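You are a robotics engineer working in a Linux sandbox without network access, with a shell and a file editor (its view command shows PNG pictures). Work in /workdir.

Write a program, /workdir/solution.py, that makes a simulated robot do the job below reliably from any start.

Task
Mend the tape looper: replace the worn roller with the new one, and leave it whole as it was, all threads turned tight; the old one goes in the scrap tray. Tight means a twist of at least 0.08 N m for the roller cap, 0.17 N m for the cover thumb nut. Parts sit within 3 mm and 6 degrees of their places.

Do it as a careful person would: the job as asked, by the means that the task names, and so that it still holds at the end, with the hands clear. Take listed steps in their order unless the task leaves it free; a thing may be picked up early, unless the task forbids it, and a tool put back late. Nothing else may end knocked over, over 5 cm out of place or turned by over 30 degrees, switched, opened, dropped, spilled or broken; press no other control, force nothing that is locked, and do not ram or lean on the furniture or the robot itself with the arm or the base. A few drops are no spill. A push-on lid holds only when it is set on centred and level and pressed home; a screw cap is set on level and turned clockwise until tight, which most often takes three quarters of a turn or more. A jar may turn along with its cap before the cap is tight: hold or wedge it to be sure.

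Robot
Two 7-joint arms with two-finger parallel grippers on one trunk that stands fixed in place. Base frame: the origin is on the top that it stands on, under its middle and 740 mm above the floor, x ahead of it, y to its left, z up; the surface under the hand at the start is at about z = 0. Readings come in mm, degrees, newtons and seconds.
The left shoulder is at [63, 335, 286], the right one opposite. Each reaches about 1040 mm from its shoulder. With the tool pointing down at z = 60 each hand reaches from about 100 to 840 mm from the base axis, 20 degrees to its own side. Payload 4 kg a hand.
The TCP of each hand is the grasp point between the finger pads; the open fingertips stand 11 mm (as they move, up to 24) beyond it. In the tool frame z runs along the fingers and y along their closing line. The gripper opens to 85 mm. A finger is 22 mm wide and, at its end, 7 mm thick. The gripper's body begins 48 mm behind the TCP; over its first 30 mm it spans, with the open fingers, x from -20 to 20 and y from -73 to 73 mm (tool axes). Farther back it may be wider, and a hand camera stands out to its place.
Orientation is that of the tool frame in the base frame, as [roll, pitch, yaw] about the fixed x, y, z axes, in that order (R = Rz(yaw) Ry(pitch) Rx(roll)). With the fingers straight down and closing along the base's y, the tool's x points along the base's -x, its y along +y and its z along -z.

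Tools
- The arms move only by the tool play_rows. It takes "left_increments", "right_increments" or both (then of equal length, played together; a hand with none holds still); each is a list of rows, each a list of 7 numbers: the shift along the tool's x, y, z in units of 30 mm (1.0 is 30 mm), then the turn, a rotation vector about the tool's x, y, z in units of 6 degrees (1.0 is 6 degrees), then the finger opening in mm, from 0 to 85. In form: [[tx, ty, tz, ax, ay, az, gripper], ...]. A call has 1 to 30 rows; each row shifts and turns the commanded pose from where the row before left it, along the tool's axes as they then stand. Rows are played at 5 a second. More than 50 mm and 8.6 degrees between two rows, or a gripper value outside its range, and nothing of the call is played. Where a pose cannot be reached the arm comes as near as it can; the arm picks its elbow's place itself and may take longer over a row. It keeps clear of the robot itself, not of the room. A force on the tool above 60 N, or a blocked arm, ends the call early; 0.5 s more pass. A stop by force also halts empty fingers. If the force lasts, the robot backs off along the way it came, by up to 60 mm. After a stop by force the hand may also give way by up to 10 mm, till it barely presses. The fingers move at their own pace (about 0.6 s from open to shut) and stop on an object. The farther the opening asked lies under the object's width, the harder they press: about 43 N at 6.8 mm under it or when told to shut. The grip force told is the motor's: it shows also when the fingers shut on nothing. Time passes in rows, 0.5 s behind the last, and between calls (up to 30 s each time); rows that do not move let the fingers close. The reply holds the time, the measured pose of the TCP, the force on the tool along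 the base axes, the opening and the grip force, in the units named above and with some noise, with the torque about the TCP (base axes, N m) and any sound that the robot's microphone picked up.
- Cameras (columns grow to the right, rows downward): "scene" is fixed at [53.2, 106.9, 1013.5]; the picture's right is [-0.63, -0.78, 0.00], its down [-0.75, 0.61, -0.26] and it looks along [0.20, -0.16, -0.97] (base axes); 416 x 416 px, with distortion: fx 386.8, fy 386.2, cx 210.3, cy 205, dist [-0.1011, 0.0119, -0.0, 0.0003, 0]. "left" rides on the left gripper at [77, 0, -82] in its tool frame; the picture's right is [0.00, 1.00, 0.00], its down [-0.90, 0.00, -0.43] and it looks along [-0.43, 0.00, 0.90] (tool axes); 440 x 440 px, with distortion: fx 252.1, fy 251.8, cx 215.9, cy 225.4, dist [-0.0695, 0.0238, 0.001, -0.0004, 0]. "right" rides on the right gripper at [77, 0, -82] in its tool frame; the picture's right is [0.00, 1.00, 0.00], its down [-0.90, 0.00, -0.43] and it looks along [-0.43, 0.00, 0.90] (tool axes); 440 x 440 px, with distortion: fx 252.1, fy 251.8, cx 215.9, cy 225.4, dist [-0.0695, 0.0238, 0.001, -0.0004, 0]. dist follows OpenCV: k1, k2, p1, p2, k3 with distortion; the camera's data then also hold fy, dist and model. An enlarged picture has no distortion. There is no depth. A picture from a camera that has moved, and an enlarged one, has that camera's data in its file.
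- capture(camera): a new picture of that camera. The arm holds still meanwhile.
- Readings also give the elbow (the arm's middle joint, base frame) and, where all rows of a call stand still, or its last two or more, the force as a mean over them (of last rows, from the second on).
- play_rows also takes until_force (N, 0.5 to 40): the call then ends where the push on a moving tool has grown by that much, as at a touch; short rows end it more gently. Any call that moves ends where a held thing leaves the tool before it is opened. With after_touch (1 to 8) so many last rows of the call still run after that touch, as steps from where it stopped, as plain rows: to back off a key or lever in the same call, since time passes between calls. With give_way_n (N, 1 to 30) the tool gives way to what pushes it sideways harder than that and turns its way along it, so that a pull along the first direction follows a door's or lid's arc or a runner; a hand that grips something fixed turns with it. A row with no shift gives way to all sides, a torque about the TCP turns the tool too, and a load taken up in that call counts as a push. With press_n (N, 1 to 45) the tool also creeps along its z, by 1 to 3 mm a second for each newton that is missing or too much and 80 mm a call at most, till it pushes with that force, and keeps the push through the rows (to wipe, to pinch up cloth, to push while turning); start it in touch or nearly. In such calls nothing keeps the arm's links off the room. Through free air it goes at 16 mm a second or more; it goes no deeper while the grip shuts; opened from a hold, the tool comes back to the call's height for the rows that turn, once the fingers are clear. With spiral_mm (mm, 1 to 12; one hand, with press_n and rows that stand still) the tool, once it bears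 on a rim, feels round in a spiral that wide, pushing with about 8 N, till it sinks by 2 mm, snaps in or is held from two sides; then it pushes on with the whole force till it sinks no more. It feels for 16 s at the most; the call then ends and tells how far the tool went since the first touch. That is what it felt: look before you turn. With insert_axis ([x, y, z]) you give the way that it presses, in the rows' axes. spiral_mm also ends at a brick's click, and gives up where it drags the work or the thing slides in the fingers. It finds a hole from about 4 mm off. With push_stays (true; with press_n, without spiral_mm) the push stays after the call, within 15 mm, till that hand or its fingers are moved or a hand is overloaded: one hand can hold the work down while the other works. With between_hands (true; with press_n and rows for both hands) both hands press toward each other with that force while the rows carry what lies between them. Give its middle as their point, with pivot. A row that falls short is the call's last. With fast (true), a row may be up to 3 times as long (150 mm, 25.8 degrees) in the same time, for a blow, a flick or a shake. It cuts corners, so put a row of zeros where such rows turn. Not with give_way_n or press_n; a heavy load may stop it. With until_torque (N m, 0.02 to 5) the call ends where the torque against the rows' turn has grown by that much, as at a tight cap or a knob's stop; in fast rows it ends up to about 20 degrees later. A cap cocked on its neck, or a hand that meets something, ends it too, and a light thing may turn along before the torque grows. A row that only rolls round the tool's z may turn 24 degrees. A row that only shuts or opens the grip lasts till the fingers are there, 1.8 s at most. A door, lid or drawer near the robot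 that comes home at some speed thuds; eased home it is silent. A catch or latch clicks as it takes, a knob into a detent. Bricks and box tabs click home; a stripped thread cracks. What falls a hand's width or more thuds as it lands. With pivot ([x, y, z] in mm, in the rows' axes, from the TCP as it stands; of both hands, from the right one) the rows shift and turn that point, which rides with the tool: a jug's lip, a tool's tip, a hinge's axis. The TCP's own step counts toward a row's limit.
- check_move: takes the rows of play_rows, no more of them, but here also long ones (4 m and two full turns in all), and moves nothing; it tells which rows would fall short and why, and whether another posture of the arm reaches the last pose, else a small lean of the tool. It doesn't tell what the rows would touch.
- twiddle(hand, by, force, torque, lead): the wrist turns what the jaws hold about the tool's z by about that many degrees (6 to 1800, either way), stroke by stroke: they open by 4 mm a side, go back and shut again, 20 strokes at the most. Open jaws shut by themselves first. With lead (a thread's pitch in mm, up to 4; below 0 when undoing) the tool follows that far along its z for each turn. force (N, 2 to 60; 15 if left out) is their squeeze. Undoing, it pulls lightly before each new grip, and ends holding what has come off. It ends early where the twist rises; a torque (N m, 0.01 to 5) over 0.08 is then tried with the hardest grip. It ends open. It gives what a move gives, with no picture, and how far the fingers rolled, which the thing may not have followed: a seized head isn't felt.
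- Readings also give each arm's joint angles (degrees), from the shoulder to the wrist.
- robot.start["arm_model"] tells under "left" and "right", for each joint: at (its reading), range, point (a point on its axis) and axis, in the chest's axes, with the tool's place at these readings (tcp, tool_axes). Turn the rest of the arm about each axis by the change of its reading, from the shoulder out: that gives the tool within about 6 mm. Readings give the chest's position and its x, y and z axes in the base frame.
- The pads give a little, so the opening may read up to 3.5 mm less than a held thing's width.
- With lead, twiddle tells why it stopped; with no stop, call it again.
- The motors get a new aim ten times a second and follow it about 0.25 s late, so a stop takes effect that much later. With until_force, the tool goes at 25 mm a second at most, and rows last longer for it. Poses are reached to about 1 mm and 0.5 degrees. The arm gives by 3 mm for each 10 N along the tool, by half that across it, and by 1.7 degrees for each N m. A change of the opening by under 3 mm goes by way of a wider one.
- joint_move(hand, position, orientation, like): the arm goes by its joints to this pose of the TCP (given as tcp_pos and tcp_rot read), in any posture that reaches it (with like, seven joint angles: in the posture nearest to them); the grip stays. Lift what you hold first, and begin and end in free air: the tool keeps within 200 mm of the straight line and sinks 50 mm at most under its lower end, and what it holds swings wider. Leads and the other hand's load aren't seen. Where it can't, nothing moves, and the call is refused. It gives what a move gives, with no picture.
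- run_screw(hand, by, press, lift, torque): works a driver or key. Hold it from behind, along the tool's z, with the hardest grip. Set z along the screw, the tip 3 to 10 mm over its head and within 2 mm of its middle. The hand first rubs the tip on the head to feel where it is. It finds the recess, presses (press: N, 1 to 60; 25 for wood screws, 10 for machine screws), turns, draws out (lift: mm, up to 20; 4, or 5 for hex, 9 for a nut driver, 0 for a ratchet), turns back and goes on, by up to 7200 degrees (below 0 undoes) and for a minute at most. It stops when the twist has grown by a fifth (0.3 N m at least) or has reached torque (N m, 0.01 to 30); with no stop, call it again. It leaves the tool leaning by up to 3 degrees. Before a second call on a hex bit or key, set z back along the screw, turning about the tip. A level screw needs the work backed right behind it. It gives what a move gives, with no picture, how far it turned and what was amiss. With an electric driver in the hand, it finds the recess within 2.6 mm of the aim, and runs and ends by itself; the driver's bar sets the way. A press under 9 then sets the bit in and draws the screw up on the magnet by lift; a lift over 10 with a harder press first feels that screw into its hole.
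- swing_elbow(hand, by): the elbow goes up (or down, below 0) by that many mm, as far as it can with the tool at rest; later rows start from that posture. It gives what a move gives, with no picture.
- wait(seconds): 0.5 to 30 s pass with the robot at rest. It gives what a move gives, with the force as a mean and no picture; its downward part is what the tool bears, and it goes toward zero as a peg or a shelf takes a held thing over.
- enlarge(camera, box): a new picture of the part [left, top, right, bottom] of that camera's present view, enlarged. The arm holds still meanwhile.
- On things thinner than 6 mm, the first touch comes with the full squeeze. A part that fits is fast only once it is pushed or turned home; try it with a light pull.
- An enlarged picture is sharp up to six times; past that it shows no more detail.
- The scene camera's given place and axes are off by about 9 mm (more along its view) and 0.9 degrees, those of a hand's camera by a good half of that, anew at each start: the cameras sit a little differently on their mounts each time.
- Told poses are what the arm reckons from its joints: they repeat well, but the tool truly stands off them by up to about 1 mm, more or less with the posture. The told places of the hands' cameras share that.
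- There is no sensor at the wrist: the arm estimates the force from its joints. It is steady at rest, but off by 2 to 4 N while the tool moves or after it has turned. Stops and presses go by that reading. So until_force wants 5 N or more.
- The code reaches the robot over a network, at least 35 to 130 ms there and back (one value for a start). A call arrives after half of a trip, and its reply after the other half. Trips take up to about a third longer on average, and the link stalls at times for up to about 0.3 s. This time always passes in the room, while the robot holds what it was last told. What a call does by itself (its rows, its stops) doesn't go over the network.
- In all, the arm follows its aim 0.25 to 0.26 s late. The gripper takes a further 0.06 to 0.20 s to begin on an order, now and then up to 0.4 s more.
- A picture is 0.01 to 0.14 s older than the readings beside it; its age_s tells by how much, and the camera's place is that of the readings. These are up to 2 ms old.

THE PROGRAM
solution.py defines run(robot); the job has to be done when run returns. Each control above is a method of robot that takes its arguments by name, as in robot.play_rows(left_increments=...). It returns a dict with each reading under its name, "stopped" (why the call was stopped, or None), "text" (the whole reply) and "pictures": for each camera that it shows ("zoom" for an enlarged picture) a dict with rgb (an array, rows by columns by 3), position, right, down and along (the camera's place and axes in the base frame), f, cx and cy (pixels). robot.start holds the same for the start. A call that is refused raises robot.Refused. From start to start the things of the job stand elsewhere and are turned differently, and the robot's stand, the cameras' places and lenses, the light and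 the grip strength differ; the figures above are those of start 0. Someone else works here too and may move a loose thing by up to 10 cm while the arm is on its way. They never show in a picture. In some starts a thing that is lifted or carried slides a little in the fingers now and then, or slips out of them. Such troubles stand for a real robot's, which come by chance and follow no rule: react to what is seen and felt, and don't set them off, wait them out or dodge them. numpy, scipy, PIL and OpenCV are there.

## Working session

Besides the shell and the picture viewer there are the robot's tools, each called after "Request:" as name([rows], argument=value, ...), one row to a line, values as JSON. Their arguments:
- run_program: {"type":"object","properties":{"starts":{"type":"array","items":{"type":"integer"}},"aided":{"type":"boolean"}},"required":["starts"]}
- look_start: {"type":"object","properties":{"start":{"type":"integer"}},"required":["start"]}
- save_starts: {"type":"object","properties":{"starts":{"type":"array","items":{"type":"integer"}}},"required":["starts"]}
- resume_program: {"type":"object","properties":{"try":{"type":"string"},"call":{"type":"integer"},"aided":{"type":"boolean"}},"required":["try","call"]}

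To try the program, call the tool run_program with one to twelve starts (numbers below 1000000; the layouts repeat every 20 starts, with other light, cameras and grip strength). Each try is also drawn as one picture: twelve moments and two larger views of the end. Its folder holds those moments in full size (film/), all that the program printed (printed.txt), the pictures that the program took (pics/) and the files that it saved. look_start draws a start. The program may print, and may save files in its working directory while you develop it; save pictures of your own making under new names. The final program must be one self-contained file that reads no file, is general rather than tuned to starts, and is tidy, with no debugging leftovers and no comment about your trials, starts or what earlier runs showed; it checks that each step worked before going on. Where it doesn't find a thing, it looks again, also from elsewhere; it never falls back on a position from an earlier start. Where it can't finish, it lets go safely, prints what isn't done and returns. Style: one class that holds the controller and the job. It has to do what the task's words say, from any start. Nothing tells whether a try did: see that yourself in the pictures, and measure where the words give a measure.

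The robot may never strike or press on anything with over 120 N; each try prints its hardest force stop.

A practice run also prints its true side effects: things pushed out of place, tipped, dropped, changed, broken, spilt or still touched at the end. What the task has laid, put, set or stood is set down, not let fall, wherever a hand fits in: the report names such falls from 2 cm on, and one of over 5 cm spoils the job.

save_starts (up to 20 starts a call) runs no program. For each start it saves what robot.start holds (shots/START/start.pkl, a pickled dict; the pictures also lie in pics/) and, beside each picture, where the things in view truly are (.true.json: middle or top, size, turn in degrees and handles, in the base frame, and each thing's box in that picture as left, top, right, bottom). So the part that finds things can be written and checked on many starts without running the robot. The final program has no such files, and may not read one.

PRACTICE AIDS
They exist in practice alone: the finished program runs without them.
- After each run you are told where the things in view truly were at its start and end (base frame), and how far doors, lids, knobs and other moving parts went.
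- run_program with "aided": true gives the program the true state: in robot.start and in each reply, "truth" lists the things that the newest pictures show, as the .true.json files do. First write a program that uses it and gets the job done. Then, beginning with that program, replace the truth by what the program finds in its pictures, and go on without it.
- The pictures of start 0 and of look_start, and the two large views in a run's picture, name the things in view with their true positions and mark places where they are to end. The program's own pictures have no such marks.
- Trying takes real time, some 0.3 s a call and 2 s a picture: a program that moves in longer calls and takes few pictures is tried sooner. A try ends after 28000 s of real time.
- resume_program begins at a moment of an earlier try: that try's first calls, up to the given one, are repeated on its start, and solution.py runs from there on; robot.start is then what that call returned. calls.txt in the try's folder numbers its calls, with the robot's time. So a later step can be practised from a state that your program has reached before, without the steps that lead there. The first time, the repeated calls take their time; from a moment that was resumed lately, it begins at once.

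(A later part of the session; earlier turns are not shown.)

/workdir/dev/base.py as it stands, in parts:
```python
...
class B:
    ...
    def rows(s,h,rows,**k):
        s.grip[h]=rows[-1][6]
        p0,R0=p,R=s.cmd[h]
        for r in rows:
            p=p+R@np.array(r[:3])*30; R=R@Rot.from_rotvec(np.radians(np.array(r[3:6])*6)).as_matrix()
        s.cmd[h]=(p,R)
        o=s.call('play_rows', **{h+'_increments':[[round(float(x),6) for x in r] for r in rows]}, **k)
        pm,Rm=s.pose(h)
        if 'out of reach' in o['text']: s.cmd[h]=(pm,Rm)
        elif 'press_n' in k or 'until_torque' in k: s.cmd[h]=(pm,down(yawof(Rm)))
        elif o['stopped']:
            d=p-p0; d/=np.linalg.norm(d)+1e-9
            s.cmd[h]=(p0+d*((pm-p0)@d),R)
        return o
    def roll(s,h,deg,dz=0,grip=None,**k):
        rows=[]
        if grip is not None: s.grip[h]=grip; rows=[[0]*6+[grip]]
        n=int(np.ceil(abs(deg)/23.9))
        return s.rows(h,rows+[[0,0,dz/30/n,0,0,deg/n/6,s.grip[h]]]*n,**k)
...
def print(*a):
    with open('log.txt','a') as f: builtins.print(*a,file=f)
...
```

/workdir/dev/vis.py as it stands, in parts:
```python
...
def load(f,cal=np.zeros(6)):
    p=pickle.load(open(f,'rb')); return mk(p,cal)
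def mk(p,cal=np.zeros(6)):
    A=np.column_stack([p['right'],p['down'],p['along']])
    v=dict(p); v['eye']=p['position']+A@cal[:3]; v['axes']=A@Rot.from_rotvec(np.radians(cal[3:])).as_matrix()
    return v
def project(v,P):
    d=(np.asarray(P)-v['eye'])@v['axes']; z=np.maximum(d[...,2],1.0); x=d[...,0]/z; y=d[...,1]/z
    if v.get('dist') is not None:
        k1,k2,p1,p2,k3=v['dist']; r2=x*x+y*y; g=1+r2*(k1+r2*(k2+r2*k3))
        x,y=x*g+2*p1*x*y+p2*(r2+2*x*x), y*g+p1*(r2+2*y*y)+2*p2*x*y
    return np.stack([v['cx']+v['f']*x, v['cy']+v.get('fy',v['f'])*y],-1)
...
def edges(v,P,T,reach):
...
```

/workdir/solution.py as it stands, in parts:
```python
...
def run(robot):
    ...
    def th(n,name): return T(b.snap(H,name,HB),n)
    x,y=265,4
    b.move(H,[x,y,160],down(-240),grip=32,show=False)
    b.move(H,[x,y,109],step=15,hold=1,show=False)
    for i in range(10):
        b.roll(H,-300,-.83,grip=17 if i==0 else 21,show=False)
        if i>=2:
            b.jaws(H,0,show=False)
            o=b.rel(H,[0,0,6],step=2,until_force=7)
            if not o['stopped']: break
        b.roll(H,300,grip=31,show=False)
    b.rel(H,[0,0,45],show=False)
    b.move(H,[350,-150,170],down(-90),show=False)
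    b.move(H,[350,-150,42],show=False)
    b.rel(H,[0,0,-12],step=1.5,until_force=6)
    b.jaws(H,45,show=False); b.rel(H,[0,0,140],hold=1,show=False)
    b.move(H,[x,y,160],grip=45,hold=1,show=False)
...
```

View /tmp/m.png

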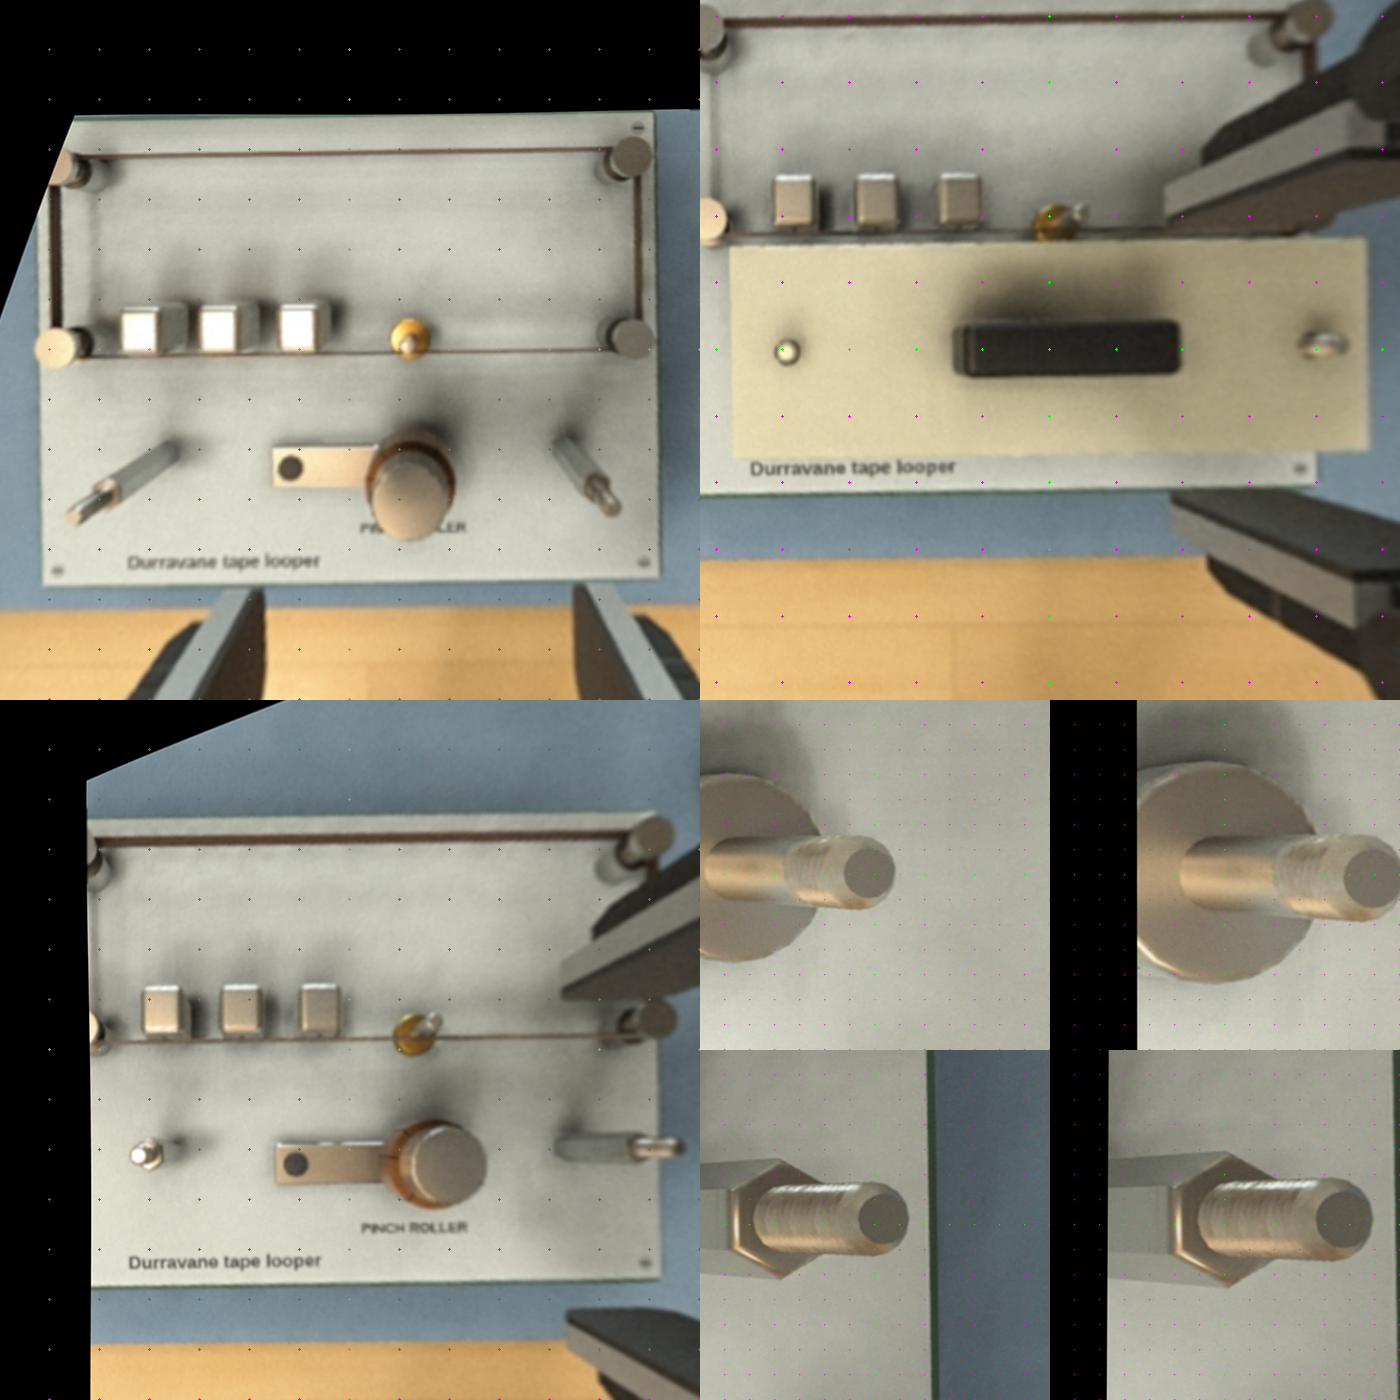

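```bash
cd /workdir; cat >> dev/vis.py <<'E'
def outline(shape,eye):
    Ps,Ts=[],[]
    for kind,n,(x,y,z),*size in shape:
        c=np.array([x,y,z]); 
        if kind=='box':
            hx,hy=size; cs=np.array([[hx,hy,0],[-hx,hy,0],[-hx,-hy,0],[hx,-hy,0]])
            for a,b in zip(cs,np.roll(cs,1,0)):
                s=np.linspace(.1,.9,n//4)[:,None]; Ps.append(c+a+s*(b-a)); Ts.append(0*s+(b-a)/np.linalg.norm(b-a))
            continue
        r=size[0]; to=np.arctan2(eye[1]-y,eye[0]-x); half=np.arccos(min(1,r/max(np.hypot(eye[0]-x,eye[1]-y),1e-6)))
        if kind=='sides':
            for a in (to-half,to+half):
                s=np.linspace(.1,.9,n//2)[:,None]; Ps.append(c+[r*np.cos(a),r*np.sin(a),0]-s*[0,0,size[1]]); Ts.append(0*s+[0,0,1.])
            continue
        a={'ring':np.linspace(0,2*np.pi,n,endpoint=False),'near':to+np.linspace(-half,half,n),'far':to+np.linspace(half,2*np.pi-half,n)}[kind]
        Ps.append(c+r*np.c_[np.cos(a),np.sin(a),0*a]); Ts.append(np.c_[-np.sin(a),np.cos(a),0*a])
    return np.vstack(Ps),np.vstack(Ts)
E
cat > /tmp/c.py <<'E'
import sys; sys.path.insert(0,'/workdir/dev')
from vis import *
from PIL import Image
R='/workdir/runs/'; cal=np.load('/tmp/cal1.npy')
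def fit(files,shapef,q,reaches=(6,4,2.5,2),prior=None,withcal=False):
    raw=[pickle.load(open(R+f+'.pkl','rb')) for f in files]; q=np.array(q,float)
    for reach in reaches:
        obs=[]
        for p in raw:
            v=mk(p,q[-6:] if withcal else cal); P,T=outline(shapef(q),v['eye']); e,n,w=edges(v,P,T,reach*(1 if v['f']>500 else .7))
            ok=(e>3).all(1)&(e<436).all(1)&(w>.012); obs.append((p,e,n,ok))
        def res(q):
            out=[]
            for p,e,n,ok in obs:
                v=mk(p,q[-6:] if withcal else cal); out.append(((project(v,outline(shapef(q),v['eye'])[0])-e)*n).sum(1)[ok])
            return np.concatenate(out)
        r=least_squares(res,q,loss='cauchy',f_scale=.6); q=r.x
    print(files[0],q,np.median(abs(r.fun)).round(2))
    v=mk(raw[0],q[-6:] if withcal else cal); im=cv2.resize(v['rgb'],None,fx=2,fy=2,interpolation=cv2.INTER_CUBIC)
    for u in project(v,outline(shapef(q),v['eye'])[0]): cv2.circle(im,(int(u[0]*2+1),int(u[1]*2+1)),2,(0,255,0),-1)
    ims.append(cv2.resize(im,(400,400),interpolation=cv2.INTER_AREA))
    return q
ims=[]
raw=[f'005_start1/n{k}z' for k in range(10)]+[f'005_start1/n{k}' for k in (0,1,2,3,6,8)]
cal[3:]+=np.array([0,-.43,.9])*-0.0
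q=fit(raw,lambda q:[('ring',40,(q[0],q[1],118),12.5),('ring',20,(q[0],q[1],118),3.3),('ring',40,(q[2],q[3],118),12.5),('ring',20,(q[2],q[3],118),3.3)],[269.7,-55,270.1,101.6,*cal],withcal=True); cal=q[-6:]; np.save('/tmp/cal1b.npy',cal)
ims.pop()
fit(['005_start1/n2z','005_start1/n3z'],lambda q:[('ring',40,(q[0],q[1],118),12.5),('near',30,(q[0],q[1],q[2]),12.5)],[269.8,-55,106],(10,6,3))
fit(['005_start1/in1','005_start1/in0','005_start1/n0'],lambda q:[('box',80,q[:3],*q[3:5])],[310,30,57,123-30,123])
fit(['005_start1/in1','005_start1/in0','005_start1/cov0','005_start1/n0'],lambda q:[('ring',20,(x,y,q[4]),q[5]) for x in q[:2] for y in q[2:4]],[318,388,-75,135,80,7.5],(9,6,3,2))
fit(['005_start1/cov0','005_start1/n0','005_start1/n2'],lambda q:[('box',80,(q[0],q[1],102),*q[2:4]),('box',40,(q[0],q[1],119),*q[4:6])],[270,23.5,32,95.5,8,30])
fit(['005_start1/cov2'],lambda q:[('box',80,(q[0],q[1],q[2]),32,95.5),('ring',30,(q[3],q[4],q[2]),q[5])],[269.5,23,140,269.5,101.5,3.6])
fit(['007_start1/pin90z','007_start1/pin180z'],lambda q:[('ring',30,q[:3],q[3]),('sides',30,q[:3]-[0,0,2],q[4],19),('ring',40,(q[0],q[1],q[6]),q[5]),('near',12,(q[0],q[1],q[6]),q[4])],[265,4.3,89.5,2.1,3,8.5,67],(8,5,3,2))
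fit(['006_start1/studz'],lambda q:[('ring',30,(q[0],q[1],113),q[2]),('sides',30,(q[0],q[1],111),q[3],13),('near',12,(q[0],q[1],q[4]),q[3])],[270.3,-55.5,2.1,3,98],(8,5,3,2))
fit(['006_start1/newz'],lambda q:[('ring',40,q[:3],16),('ring',30,q[:3],q[3]),('ring',30,q[:3],q[4])],[320,-253,24,6,3.4],(10,5,3,2))
fit(['006_start1/wornz'],lambda q:[('ring',40,q[:3],16),('ring',30,q[:3],q[3])],[265,4,82,6],(10,5,3,2))
fit(['006_start1/parkcapz'],lambda q:[('far',40,(q[0],q[1],21.5),q[2]),('near',30,(q[0],q[1],22),q[3]),('sides',10,(q[0],q[1],21.5),12.5,12)],[350,-150,12.4,11.7],(10,5,3,2))
Image.fromarray(np.vstack([np.hstack(ims[:5]),np.hstack(ims[5:10])])).save('/tmp/m.png')
E
python3 /tmp/c.py; python3 - <<'E'
import pickle
for s in range(20):
    d=pickle.load(open(f'/workdir/shots/{s}/start.pkl','rb')); print(s,[round(a) for a in d['right_joint angles']],[round(a) for a in d['left_joint angles']],d['pictures']['right']['f'],d['pictures']['scene']['f'])
E
```

```text
005_start1/n0z [269.76 -54.97 270.12 101.62   1.04   8.66   4.25  -0.17   0.42  -0.61] 0.36
005_start1/n2z [269.78 -54.93 106.95] 0.27
005_start1/in1 [308.37  29.8   58.41  92.31 121.7 ] 0.55
005_start1/in1 [316.76 384.   -75.45 133.79  74.99   7.64] 0.55
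005_start1/cov0 [268.56  23.82  32.49  95.58   7.94  29.36] 0.43
005_start1/cov2 [267.91  23.27 140.13 268.57 101.07   1.82] 0.38
007_start1/pin90z [265.14   4.45  89.47   2.02   3.     8.73  66.43] 0.52
006_start1/studz [270.45 -55.69   2.01   2.93  98.1 ] 0.45
006_start1/newz [ 319.68 -252.67   24.43    5.98    3.31] 0.22
006_start1/wornz [265.35   4.61  82.27   5.97] 0.21
006_start1/parkcapz [ 349.31 -150.42   12.4    12.48] 0.74
0 [8, 7, -29, 87, 3, 87, 142] [29, -2, 1, 94, 0, 88, 153] 252.1 386.8
1 [2, 21, -37, 81, 12, 82, 140] [-37, 26, -70, 82, 25, 88, 149] 252.1 400.4
2 [-44, 32, -79, 91, 32, 83, 143] [0, 25, -44, 84, 17, 78, 135] 252.1 345.3
3 [40, 18, -6, 85, 2, 77, 135] [12, 10, 30, 90, -5, 81, -161] 252.1 369.4
4 [10, 4, -25, 87, 2, 89, 146] [14, 9, -26, 82, 4, 90, 140] 252.1 427.2
5 [-19, 17, -55, 81, 14, 90, 144] [4, 19, -32, 85, 10, 79, 143] 252.1 382.5
6 [35, 16, -9, 86, 3, 78, 135] [125, -33, 84, 84, 33, 98, 143] 252.1 370.3
7 [-29, 19, -65, 94, 18, 78, 142] [30, 11, -11, 80, 2, 89, 139] 252.1 383.2
8 [-35, 28, -69, 84, 26, 86, 146] [16, 8, -23, 83, 3, 90, 141] 252.1 359.2
9 [-36, 34, -81, 81, 34, 92, 139] [22, 12, -21, 88, 4, 81, 137] 252.1 338.7
10 [38, 12, -2, 75, 0, 93, 140] [-4, 9, -26, 88, 4, 85, 158] 252.1 409.6
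11 [23, 11, -18, 86, 3, 84, 139] [-42, 16, -73, 96, 16, 80, 147] 252.1 506.3
12 [-26, 29, -61, 82, 25, 84, 145] [18, 11, -24, 83, 4, 87, 138] 252.1 407.7
13 [30, -2, 2, 93, 0, 90, 152] [6, 21, -32, 86, 11, 77, 141] 252.1 379.0
14 [-24, 20, -61, 91, 18, 80, 141] [6, 21, -34, 82, 12, 80, 140] 252.1 404.7
15 [34, 20, 64, 80, -18, 91, -152] [46, 12, 8, 75, -2, 93, 142] 252.1 354.3
16 [26, -1, -2, 91, 0, 90, 152] [2, 21, -38, 81, 12, 83, 141] 252.1 450.7
17 [-19, 13, -50, 81, 10, 90, 150] [6, 21, -32, 84, 11, 78, 141] 252.1 400.1
18 [-11, 17, -46, 86, 12, 83, 145] [5, 22, -35, 84, 12, 78, 140] 252.1 375.9
19 [-25, 18, -63, 81, 16, 90, 143] [37, 10, -1, 78, 0, 92, 142] 252.1 390.1
```

View /tmp/m.png

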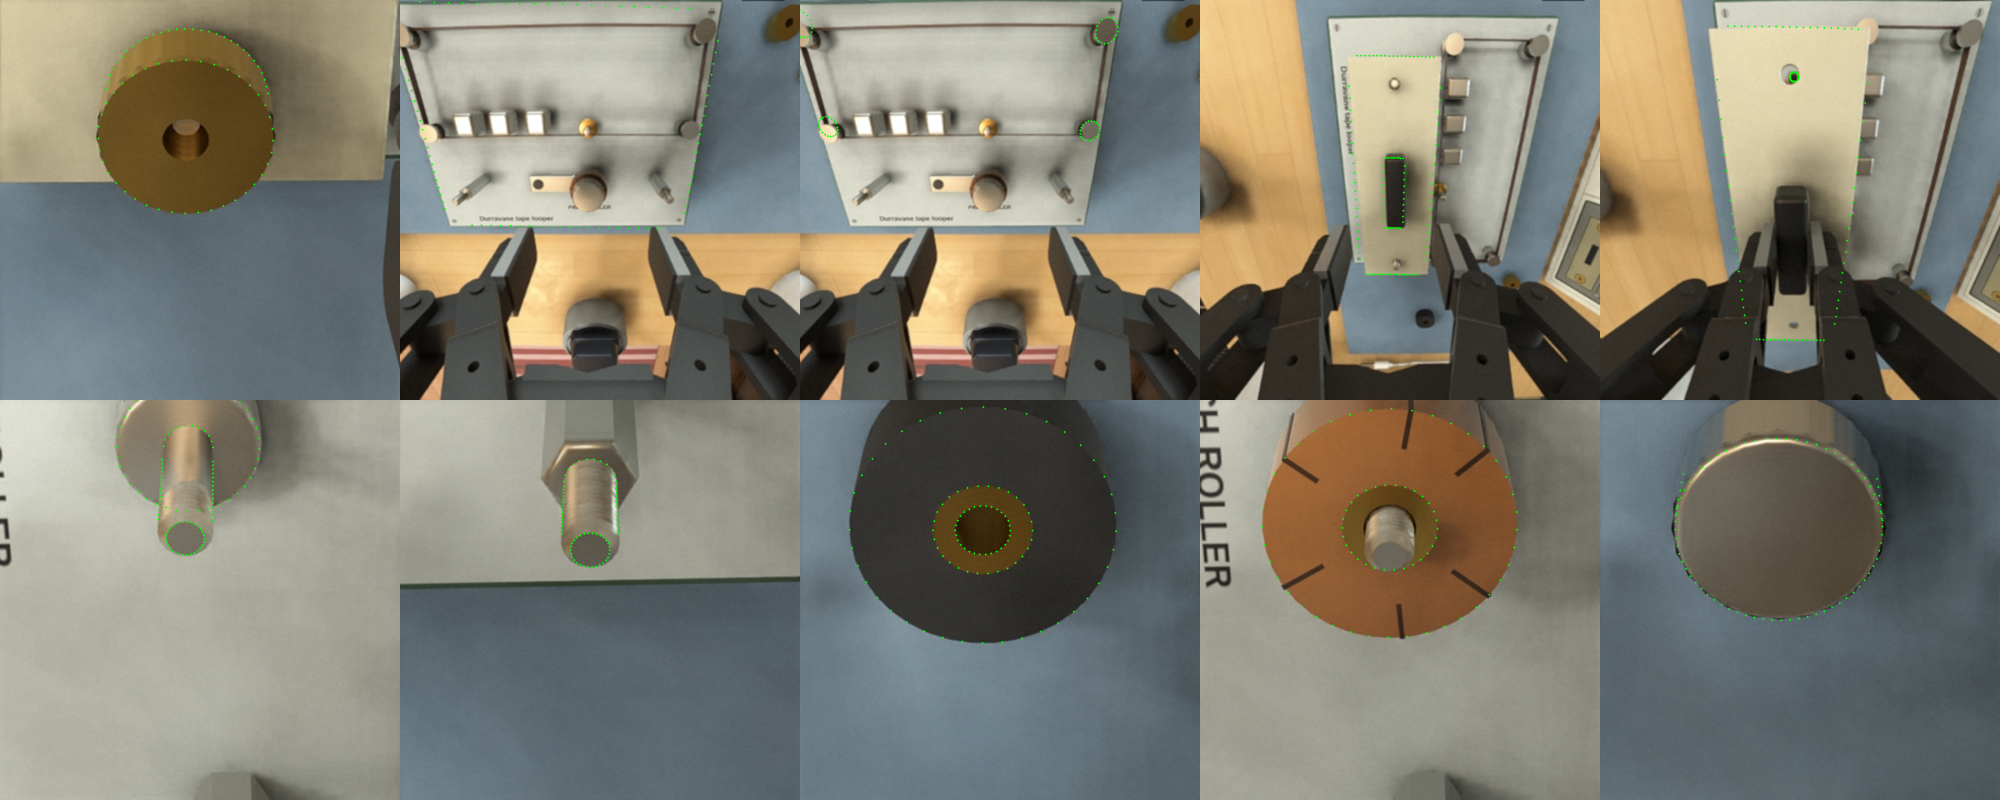

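```bash
cd /workdir; cat > dev/main.py <<'E'
"""Replace the worn pinch roller of the tape looper.

The right hand does the work while the left one waits aside. Things are found by fitting
wire models of their edges to the pictures. Lengths are in mm and angles in degrees.
A pose is [x, y, z, tilt about x, tilt about y, yaw] in the base frame; a hand with no
tilt points straight down, closes along its y and has its camera toward its -x.
"""
from itertools import product
from types import SimpleNamespace

import cv2
import numpy as np
from scipy import ndimage
from scipy.optimize import least_squares
from scipy.spatial.transform import Rotation

# The robot.
TOOL_AXES = np.diag([-1.0, 1.0, -1.0, 1.0])
SHOULDER = np.array([63.0, -335.0, 286.0])
WRIST_HEIGHT, WRIST_REACH = 310.0, (270.0, 715.0)
TIP_LENGTH, TIP_HALF_WIDTH = 24.0, 11.0
WORK_POSTURE = [0, 20, -25, 100, 10, 60, 30]
RIGHT_REST = np.array([300.0, -520.0, 400.0, 0.0, 0.0, -150.0])
LEFT_REST = np.array([230.0, 630.0, 400.0])
TRAVEL_Z, OVERVIEW_Z = 168.0, 300.0
STROKE = 230.0

# The work. The looper's own frame has its origin on the table, midway between the studs.
MAT_Z, DECK_Z, TRAY_FLOOR_Z, TRAY_RIM_Z = 9.0, 58.0, 13.0, 31.0
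STUD_Y, STUD_TOP_Z = 78.3, 113.0
PIN_TOP = (-4.7, -18.9, 89.5)
BODY_X, BODY_Y = 40.0, 6.7
PITCH = 1.0
CAP_TORQUE, NUT_TORQUE = 0.14, 0.27

# Wire models: (kind of edge, number of samples, centre, sizes...). The "near" and "far"
# arcs of a circle and the "sides" of a cylinder are those seen from the camera.
NUT = [("ring", 48, (0, 0, 8), 12.52), ("ring", 20, (0, 0, 8), 3.3), ("near", 18, (0, 0, -3), 12.5)]
NUT_UNDER = [("ring", 48, (0, 0, -3), 12.5), ("ring", 20, (0, 0, -8), 3.3), ("near", 18, (0, 0, 8), 12.5)]
CAP = [("ring", 52, (0, 0, 6), 12.45), ("near", 26, (0, 0, -6.2), 12.45), ("sides", 8, (0, 0, 6), 12.5, 12)]
CAP_UNDER = [("ring", 48, (0, 0, -6.2), 12.45), ("ring", 20, (0, 0, -6.5), 3.3), ("near", 18, (0, 0, 6), 12.45)]
ROLLER = [("ring", 48, (0, 0, 7.7), 16), ("ring", 28, (0, 0, 7.7), 6), ("near", 8, (0, 0, 7.7), 3.3),
          ("near", 16, (0, 0, -7.5), 16)]
COVER = [("box", 100, (0, 0, 2), 32, 95.4), ("box", 36, (0, 0, 19.3), 7.8, 29.6),
         ("ring", 20, (0, STUD_Y, 2), 3.6), ("ring", 20, (0, -STUD_Y, 2), 3.6)]
STUD = [("ring", 30, (0, 0, 0), 2), ("sides", 24, (0, 0, -2), 3, 9), ("far", 10, (0, 0, -1.7), 3)]
PIN = [("ring", 30, (0, 0, 0), 2), ("sides", 30, (0, 0, -2), 3, 20), ("ring", 36, (0, 0, -23), 8.75),
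       ("near", 8, (0, 0, -22.5), 3)]
GUIDES = [(BODY_X + x, BODY_Y + y) for x in (8, 75) for y in (-105, 105)]
DECK = [("box", 100, (BODY_X, BODY_Y, DECK_Z), 92.3, 122)] + [("ring", 10, (x, y, 78), 7.5) for x, y in GUIDES]
WHOLE = DECK + [("box", 60, (0, 0, 102), 32, 95.4), ("box", 30, (0, 0, 119), 8, 30),
                ("ring", 16, (0, STUD_Y, 118), 12.5), ("ring", 16, (0, -STUD_Y, 118), 12.5)]

# What stands up from the looper, as (x, y, half length, half width, top).
LOOPER_BLOCKS = [(BODY_X, BODY_Y, 95, 125, DECK_Z), (*PIN_TOP[:2], 9, 9, 67), (-5, 12, 8, 24, 63),
                 (BODY_X + 12, BODY_Y, 12, 113, 82), (BODY_X + 75, BODY_Y, 8, 113, 82),
                 (BODY_X + 42, BODY_Y + 106, 40, 7, 82), (BODY_X + 42, BODY_Y - 106, 40, 7, 82),
                 (0, STUD_Y, 6, 6, STUD_TOP_Z), (0, -STUD_Y, 6, 6, STUD_TOP_Z)]

CELL = 3.0
TABLE = np.stack(np.meshgrid(np.arange(30, 680, CELL), np.arange(-660, 660, CELL), indexing="ij"), -1)
GOOD_MATCH = 0.45


class LooperRepair:
    """The arm's controller, its vision and the steps of the repair.

    A step that meets a setback raises RuntimeError and is then tried anew from what is seen.
    """

    def __init__(self, robot):
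        self.robot = robot
        self.state = robot.start
        self.aim = self.hand()
        self.opening = 85.0
        self.held = None
        self.lenses = robot.start["pictures"]
        self.corrections = {"right": np.zeros(6), "scene": np.zeros(6)}
        self.mount = np.linalg.inv(self.frame(self.aim)) @ self.camera_frame(self.lenses["right"])
        self.looper = self.tray = self.mat = self.mat_size = self.bare_mat = None
        self.nuts = [self.make_part(f"{side} thumb nut", NUT, (0, y, STUD_TOP_Z), STUD, seat=110.0, half=8.0,
                                    width=25.0, hold=19.5, under=NUT_UNDER, turns=6.55, torque=NUT_TORQUE)
                     for side, y in (("right", -STUD_Y), ("left", STUD_Y))]
        self.cap = self.make_part("roller cap", CAP, PIN_TOP, STUD, seat=89.3, half=6.5, width=25.0, hold=20.0,
                                  under=CAP_UNDER, turns=2.95, torque=CAP_TORQUE, warmth=(-1.0, 0.9))
        self.worn, self.new = [self.make_part(name, ROLLER, PIN_TOP, PIN, seat=74.6, half=7.6, width=32.0,
                                              hold=19.0, warmth=warmth)
                               for name, warmth in (("worn roller", (0.55, 9.0)), ("new roller", (-1.0, 0.55)))]
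        self.cover = self.make_part("cover", COVER, (0, 0, STUD_TOP_Z), STUD, seat=100.0, half=2.0, width=16.0,
                                    hold=29.5)
        self.parts = [*self.nuts, self.cap, self.worn, self.new, self.cover]

    @staticmethod
    def make_part(name, shape, post, post_shape, under=None, turns=0.0, torque=0.0, warmth=(-1.0, 9.0), **sizes):
        """A part's record.

        post is the top of what it slides onto, in the looper's frame; seat is the height of its
        middle when fitted; half is half its height; hold is how far its middle is held beyond
        the TCP; warmth bounds log(red / blue) of its face; wound is how far it is screwed on.
        """
        return SimpleNamespace(name=name, shape=shape, post=np.array(post, float), post_shape=post_shape,
                               under=under, turns=turns, torque=torque, warmth=warmth, wound=360.0 * turns,
                               pose=None, in_hand=None, **sizes)

    # ------------------------------------------------------------------ geometry

    @staticmethod
    def pose(xy, z, yaw=0.0, lean=0.0):
        """A pose that leans about its own y axis."""
        turn = np.radians(yaw)
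        return np.array([xy[0], xy[1], z, -lean * np.sin(turn), lean * np.cos(turn), yaw])

    @staticmethod
    def frame(pose):
        matrix = np.eye(4)
        matrix[:3, :3] = (Rotation.from_rotvec([pose[3], pose[4], 0], degrees=True)
                          * Rotation.from_rotvec([0, 0, pose[5]], degrees=True)).as_matrix()
        matrix[:3, 3] = pose[:3]
        return matrix

    def pose_of(self, frame, near_yaw=0.0):
        x, y, z = frame[:3, 2]
        tilt = np.array([-y, x]) * np.degrees(np.arctan2(np.hypot(x, y), z)) / max(np.hypot(x, y), 1e-12)
        spin = self.frame([0, 0, 0, *tilt, 0]).T @ frame
        yaw = np.degrees(np.arctan2(spin[1, 0], spin[0, 0]))
        return np.array([*frame[:3, 3], *tilt, near_yaw + self.wrap(yaw - near_yaw)])

    @staticmethod
    def wrap(angle, period=360.0):
        return (angle + period / 2) % period - period / 2

    @staticmethod
    def raised(pose, by):
        return pose + [0, 0, by, 0, 0, 0]

    @staticmethod
    def tilt(pose):
        return float(np.hypot(pose[3], pose[4]))

    @staticmethod
    def apart(a, b):
        return float(np.hypot(a[0] - b[0], a[1] - b[1]))

    def to_base(self, pose, points):
        frame = self.frame(pose)
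        return np.asarray(points) @ frame[:3, :3].T + frame[:3, 3]

    def to_plan(self, pose, points):
        """The x and y of points as seen from a pose, leaving its tilt aside."""
        return (np.asarray(points)[..., :2] - pose[:2]) @ self.frame([0, 0, 0, 0, 0, pose[5]])[:2, :2]

    # ------------------------------------------------------------------ arm

    def hand(self, side="right", near_yaw=-100.0):
        """The measured pose of a hand."""
        frame = np.eye(4)
        frame[:3, :3] = Rotation.from_euler("xyz", self.state[f"{side}_tcp_rot"], degrees=True).as_matrix()
        frame[:3, 3] = self.state[f"{side}_tcp_pos"]
        return self.pose_of(frame @ TOOL_AXES, near_yaw)

    @staticmethod
    def easy_yaw(xy):
        """The yaw at which the wrist, above xy, is in the middle of its range."""
        return float(np.clip(np.degrees(np.arctan2(xy[1] - SHOULDER[1], xy[0] - SHOULDER[0])) - 150, -150, -60))

    def rows(self, poses):
        """The rows that lead through the given poses."""
        tools = [self.frame(pose) @ TOOL_AXES for pose in poses]
        steps = [np.linalg.inv(a) @ b for a, b in zip(tools, tools[1:])]
        return [np.r_[step[:3, 3] / 30, Rotation.from_matrix(step[:3, :3]).as_rotvec(degrees=True) / 6,
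                      self.opening].round(6).tolist() for step in steps]

    def play(self, rows, **options):
        """Play rows on the right arm and tell why it stopped, if it did."""
        for first in range(0, len(rows), 30):
            self.state = self.robot.play_rows(right_increments=rows[first:first + 30], **options)
            if "out of reach" in self.state["text"]:
                self.aim = self.hand()
                raise RuntimeError("the arm fell short of its aim")
            self.check_hold()
            if self.state["stopped"]:
                break
        return self.state["stopped"]

    def check_hold(self):
        part = self.held
        if part and (self.state["right_opening"] < part.width - 6 or "left the tool" in self.state["text"]):
            self.aim = self.hand()
            self.held = None
            part.pose = self.pose(self.aim, self.ground(self.aim, part) + part.half, self.held_pose(part)[5])
            raise RuntimeError(f"the {part.name} left the fingers")

    def move(self, goal, step=40.0, pause=0, until_force=None):
        """Go straight to a pose. With until_force, tell whether a touch ended the move."""
        start, goal = self.aim, np.array(goal, float)
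        span = goal - start
        poses, turn_step = [start], 23.5
        if self.tilt(span) > 4:
            turn_step = 8.0
        elif self.tilt(span) > 1e-6:
            poses.append(np.r_[start[:3], goal[3:5], start[5]])
        rest = goal - poses[-1]
        count = max(np.linalg.norm(rest[:3]) / step, (abs(rest[5]) + self.tilt(rest)) / turn_step, 1)
        poses += list(np.linspace(poses[-1], goal, int(np.ceil(count)) + 1)[1:]) + [goal] * pause
        self.aim = goal
        stopped = self.play(self.rows(poses), **({"until_force": until_force} if until_force else {}))
        if stopped and not until_force:
            self.aim = self.hand()
            raise RuntimeError(f"the arm was stopped ({stopped})")
        if stopped:
            self.aim = start + span * ((self.hand() - start)[:3] @ span[:3]) / max(span[:3] @ span[:3], 1e-6)
        return bool(stopped)

    def settle(self, goal, step=20.0):
        """Reach a pose as closely as the arm's steps of 1 mm and 0.5 degrees allow."""
        grain = np.array([1, 1, 1, 0.5, 0.5, 0.5])
        self.move(goal, step, pause=1)
        for _ in range(2):
            error = self.hand(near_yaw=goal[5]) - goal
            off = np.abs(error) > [0.58, 0.58, 0.8, 0.45, 0.45, 0.35]
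            if not off.any():
                break
            self.aim = self.aim + off * np.round(error / grain) * grain
            self.move(goal, step, pause=1)

    def route(self, goal):
        """The corners of a way to a pose that passes over everything on the mat."""
        start, end = self.aim.copy(), np.array(goal, float)
        start[2], end[2] = max(start[2], TRAVEL_Z), max(end[2], TRAVEL_Z)
        return [start, end, np.array(goal, float)]

    def travel(self, goal):
        for corner in self.route(goal):
            if np.abs(corner - self.aim).max() > 0.01:
                self.move(corner, pause=int(np.allclose(corner, goal)))

    def in_reach(self, goal):
        return WRIST_REACH[0] < np.linalg.norm(self.to_base(goal, [0, 0, WRIST_HEIGHT]) - SHOULDER) < WRIST_REACH[1]

    def can_travel(self, goal):
        start, end, goal = self.route(goal)
        poses = [self.aim, *np.linspace(start, end, 12), *np.linspace(end, goal, 5)[1:]]
        return "fall short" not in self.robot.check_move(right_increments=self.rows(poses))["text"]

    def lower(self, touch_z, step=1.5, force=6.0):
        """Sink until something bears the hand, which is expected at touch_z; tell whether it did."""
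        goal = self.raised(self.aim, touch_z - 6 - self.aim[2])
        for _ in range(4):
            before = self.aim[2]
            if not self.move(goal, step, until_force=force):
                return False
            if self.aim[2] < touch_z + 1.5 or before - self.aim[2] < 0.8:
                break
        return True

    def fingers(self, opening):
        self.opening = float(opening)
        self.play(self.rows([self.aim, self.aim]))

    def release(self, part, room=10.0):
        self.held = None
        self.fingers(part.width + room)

    def grip(self, part, squeeze=None):
        """Close on a part, by squeeze mm under its width or else as hard as the fingers can."""
        self.fingers(part.width - squeeze if squeeze else 0.0)
        if abs(self.state["right_opening"] - part.width) > 3.0 or self.state["right_grip_force"] < 2.0:
            self.release(part)
            raise RuntimeError(f"the fingers did not close on the {part.name}")

    # ------------------------------------------------------------------ cameras

    @staticmethod
    def camera_frame(picture):
        frame = np.eye(4)
        frame[:3] = np.column_stack([picture[key] for key in ("right", "down", "along", "position")])
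        return frame

    def view(self, picture, correction, told=None):
        """A picture together with its camera's corrected place."""
        frame = (self.camera_frame(picture) if told is None else told) @ self.frame(correction)
        return SimpleNamespace(picture=picture, eye=frame[:3, 3], axes=frame[:3, :3], fields={})

    def look(self, camera="right", at=None, radius=0.0):
        """Take a picture, enlarged to the given radius around a point if there is one."""
        correction, lens = self.corrections[camera], self.lenses[camera]
        if at is None:
            return self.view(self.robot.capture(camera=camera)["pictures"][camera], correction)
        whole = self.view(lens, correction, self.frame(self.hand()) @ self.mount if camera == "right" else None)
        size = lens["rgb"].shape[0]
        half = int(np.clip(radius * self.scale(whole, at), size / 12 + 1, size / 2 - 1))
        u, v = np.clip(self.project(whole, at[:3]), half, size - 1 - half).astype(int).tolist()
        reply = self.robot.enlarge(camera=camera, box=[u - half, v - half, u + half, v + half])
        return self.view(reply["pictures"]["zoom"], correction)

    @staticmethod
    def scale(view, point):
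        """Pixels per mm at a point."""
        return view.picture["f"] / max((point[:3] - view.eye) @ view.axes[:, 2], 30.0)

    @staticmethod
    def project(view, points):
        lens = view.picture
        local = (points - view.eye) @ view.axes
        depth = np.maximum(local[..., 2], 1.0)
        x, y = np.clip(local[..., 0] / depth, -1.5, 1.5), np.clip(local[..., 1] / depth, -1.5, 1.5)
        if lens.get("dist") is not None:
            k1, k2, p1, p2, k3 = lens["dist"]
            r2 = x * x + y * y
            gain = 1 + r2 * (k1 + r2 * (k2 + r2 * k3))
            x, y = (x * gain + 2 * p1 * x * y + p2 * (r2 + 2 * x * x),
                    y * gain + p1 * (r2 + 2 * y * y) + 2 * p2 * x * y)
        return np.stack([lens["cx"] + lens["f"] * x, lens["cy"] + lens.get("fy", lens["f"]) * y], -1)

    def colours(self, view, points):
        """The picture's colours at a grid of points; NaN outside it."""
        pixels = self.project(view, points).astype(np.float32)
        return cv2.remap(view.picture["rgb"].astype(np.float32), pixels, None, cv2.INTER_LINEAR,
                         borderValue=(np.nan,) * 3)

    def plan(self, view, heights, grid=TABLE):
        """The picture redrawn from straight above, in log colours."""
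        return np.log(self.colours(view, np.dstack([grid, np.broadcast_to(heights, grid.shape[:2])])) + 8)

    # ------------------------------------------------------------------ model fitting

    def outline(self, view, shape, pose):
        """Points and tangents, in the model's own frame, of the edges that a view shows."""
        eye = (view.eye - pose[:3]) @ self.frame(pose)[:3, :3]
        points, tangents = [], []
        for kind, count, centre, *size in shape:
            lines = []
            toward = np.arctan2(eye[1] - centre[1], eye[0] - centre[0])
            spread = np.arccos(min(0.9, size[0] / max(self.apart(eye, centre), 1e-6)))
            if kind == "box":
                corners = np.array([[1, 1, 0], [-1, 1, 0], [-1, -1, 0], [1, -1, 0]]) * [*size, 0]
                lines = [(a, b - a, count * (0.1 + 0.15 * np.linalg.norm(b - a) / sum(size)))
                         for a, b in zip(corners, np.roll(corners, 1, 0))]
            elif kind == "sides":
                lines = [(size[0] * np.array([np.cos(a), np.sin(a), 0]), np.array([0, 0, -size[1]]), count / 2)
                         for a in (toward - spread, toward + spread)]
            else:
                ends = {"ring": (0, 2 * np.pi), "near": (-spread, spread), "far": (spread, 2 * np.pi - spread)}
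                angles = toward + np.linspace(*ends[kind], 2 * count + 1)[1::2]
                points.append(centre + size[0] * np.c_[np.cos(angles), np.sin(angles), 0 * angles])
                tangents.append(np.c_[-np.sin(angles), np.cos(angles), 0 * angles])
            for first, along, samples in lines:
                points.append(centre + first + np.linspace(0.07, 0.93, int(samples))[:, None] * along)
                tangents.append(np.tile(along / np.linalg.norm(along), (int(samples), 1)))
        return np.vstack(points), np.vstack(tangents)

    def draw(self, view, shape, pose):
        """A model's edge points, their pixels and the normals of the edges there."""
        points, tangents = self.outline(view, shape, pose)
        pixels = self.project(view, self.to_base(pose, points))
        along = self.project(view, self.to_base(pose, points + 0.1 * tangents)) - pixels
        return points, pixels, along[:, ::-1] * [1, -1] / (np.linalg.norm(along, axis=1, keepdims=True) + 1e-9)

    @staticmethod
    def smoothed(view, blur):
        return cv2.GaussianBlur(np.sqrt(view.picture["rgb"].astype(np.float32)), (0, 0), blur)

    def match(self, view, shape, pose, shifts=np.zeros((1, 3)), blur=1.2):
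        """For each shift of a model, how well the picture's edges run along its own (-1 to 1)."""
        if blur not in view.fields:
            image = self.smoothed(view, blur)
            slope = cv2.Sobel(image, -1, 1, 0) + 1j * cv2.Sobel(image, -1, 0, 1)
            power = (np.abs(slope) ** 2).sum(2)
            around = cv2.GaussianBlur(power, (0, 0), 3 * blur)
            view.fields[blur] = np.pad((slope ** 2).sum(2) / (power + 0.2 * around + 2 * np.median(power) + 1e-4), 1)
        field = view.fields[blur]
        points, _, normals = self.draw(view, shape, pose)
        pixels = self.project(view, self.to_base(pose, points) + shifts[:, None])
        index = np.clip(pixels + 1.5, 0, len(field) - 1).astype(int)
        return (field[index[..., 1], index[..., 0]] * (normals @ [1, -1j]) ** 2).real.mean(1)

    def edges(self, view, shape, pose, reach):
        """Pair a model's points with the picture's edges that lie within reach pixels of them."""
        points, pixels, normals = self.draw(view, shape, pose)
        offsets = np.arange(-reach - 1, reach + 1.01, 0.25)
        probes = (pixels[:, None] + offsets[:, None] * normals[:, None]).astype(np.float32)
        image = self.smoothed(view, 1.0)
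        profiles = cv2.remap(image, probes, None, cv2.INTER_LINEAR, borderMode=cv2.BORDER_REPLICATE)
        steep = np.linalg.norm(ndimage.gaussian_filter1d(profiles, 2, axis=1, order=1, mode="nearest"), axis=2)
        peaks = steep * (steep >= ndimage.maximum_filter1d(steep, 5, axis=1)) * (np.abs(offsets) < reach - 0.3)
        best = (np.sqrt(peaks) * np.exp(-0.7 * (offsets / reach) ** 2)).argmax(1)
        strength = peaks[np.arange(len(best)), best]
        inside = ((pixels > reach) & (pixels < len(image) - 1 - reach)).all(1)
        weights = inside * strength ** 2 / (strength ** 2 + 0.025 ** 2)
        return points, pixels + offsets[best, None] * normals, normals * weights[:, None]

    def misfit(self, view, pose, edges):
        points, pixels, normals = edges
        return ((self.project(view, self.to_base(pose, points)) - pixels) * normals).sum(1)

    def refine(self, views, shape, pose, slack, reaches=(6, 4, 3)):
        """Fit a model to the edges near it; slack is how far each number of the pose may stray."""
        start = pose
        for reach in reaches:
            pairs = [(view, self.edges(view, shape, pose, reach)) for view in views]

            def errors(trial):
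                off = np.concatenate([self.misfit(view, trial, edges) for view, edges in pairs])
                return np.r_[0.7 * np.sign(off) * np.sqrt(np.log1p((off / 0.7) ** 2)), (trial - start) / slack]

            pose = least_squares(errors, pose, method="lm", max_nfev=80).x
        return pose

    def find(self, view, shape, guesses, span, step, slack):
        """Search within span of each guessed pose; give the best fit and its match."""
        line = np.arange(-span, span + step / 2, step)
        shifts = np.array([(x, y, 0) for x in line for y in line])
        blur = round(max(1.2, 0.6 * step * self.scale(view, guesses[0])), 1)
        leads = []
        for guess in guesses:
            scores = self.match(view, shape, guess, shifts, blur)
            tops = scores == ndimage.maximum_filter(scores.reshape(len(line), -1), 3).ravel()
            leads += [(scores[i], guess + np.r_[shifts[i], 0, 0, 0]) for i in np.argsort(-scores * tops)[:2]]
        leads.sort(key=lambda lead: -lead[0])
        fits = [self.refine([view], shape, pose, slack, (2 + 1.5 * blur, 2.5 + 0.5 * blur, 2.5))
                for _, pose in leads[:3]]
        scores = [self.match(view, shape, pose)[0] for pose in fits]
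        return fits[int(np.argmax(scores))], max(scores)

    @staticmethod
    def variants(pose, heights=(0,), yaws=(0,)):
        return [pose + [0, 0, z, 0, 0, yaw] for z in heights for yaw in yaws]

    # ------------------------------------------------------------------ the bench

    def blue(self, view):
        """Where a view shows the bare mat."""
        plan = self.plan(view, MAT_Z)
        blueness = cv2.blur(np.nan_to_num(plan[..., 2] - plan[..., 0], nan=-1.0), (3, 3))
        return blueness > np.percentile(blueness, 90) - 0.17

    def find_mat(self, view):
        labels, _ = ndimage.label(ndimage.binary_opening(self.blue(view), iterations=2))
        if not labels.any():
            raise RuntimeError("the mat was not found")
        self.bare_mat = labels == 1 + np.bincount(labels.ravel())[1:].argmax()
        self.mat, self.mat_size = self.rectangle(TABLE[self.bare_mat])

    def rectangle(self, points):
        """The pose and half sizes of the smallest rectangle around some points."""
        centre, _, angle = cv2.minAreaRect(points.astype(np.float32))
        pose = self.pose(centre, 0.0, self.wrap(angle, 90.0))
        return pose, np.abs(self.to_plan(pose, points)).max(0)

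    def find_tray(self, view):
        """Look for the red, square tray and tell whether the view shows the whole of it."""
        grid = cv2.resize(TABLE, None, fx=2, fy=2)
        plan = np.nan_to_num(self.plan(view, TRAY_RIM_Z - 2, grid))
        red = (plan[..., 0] - plan[..., 1] > 0.45) & (plan @ [1, -2, 1] > 0.2)
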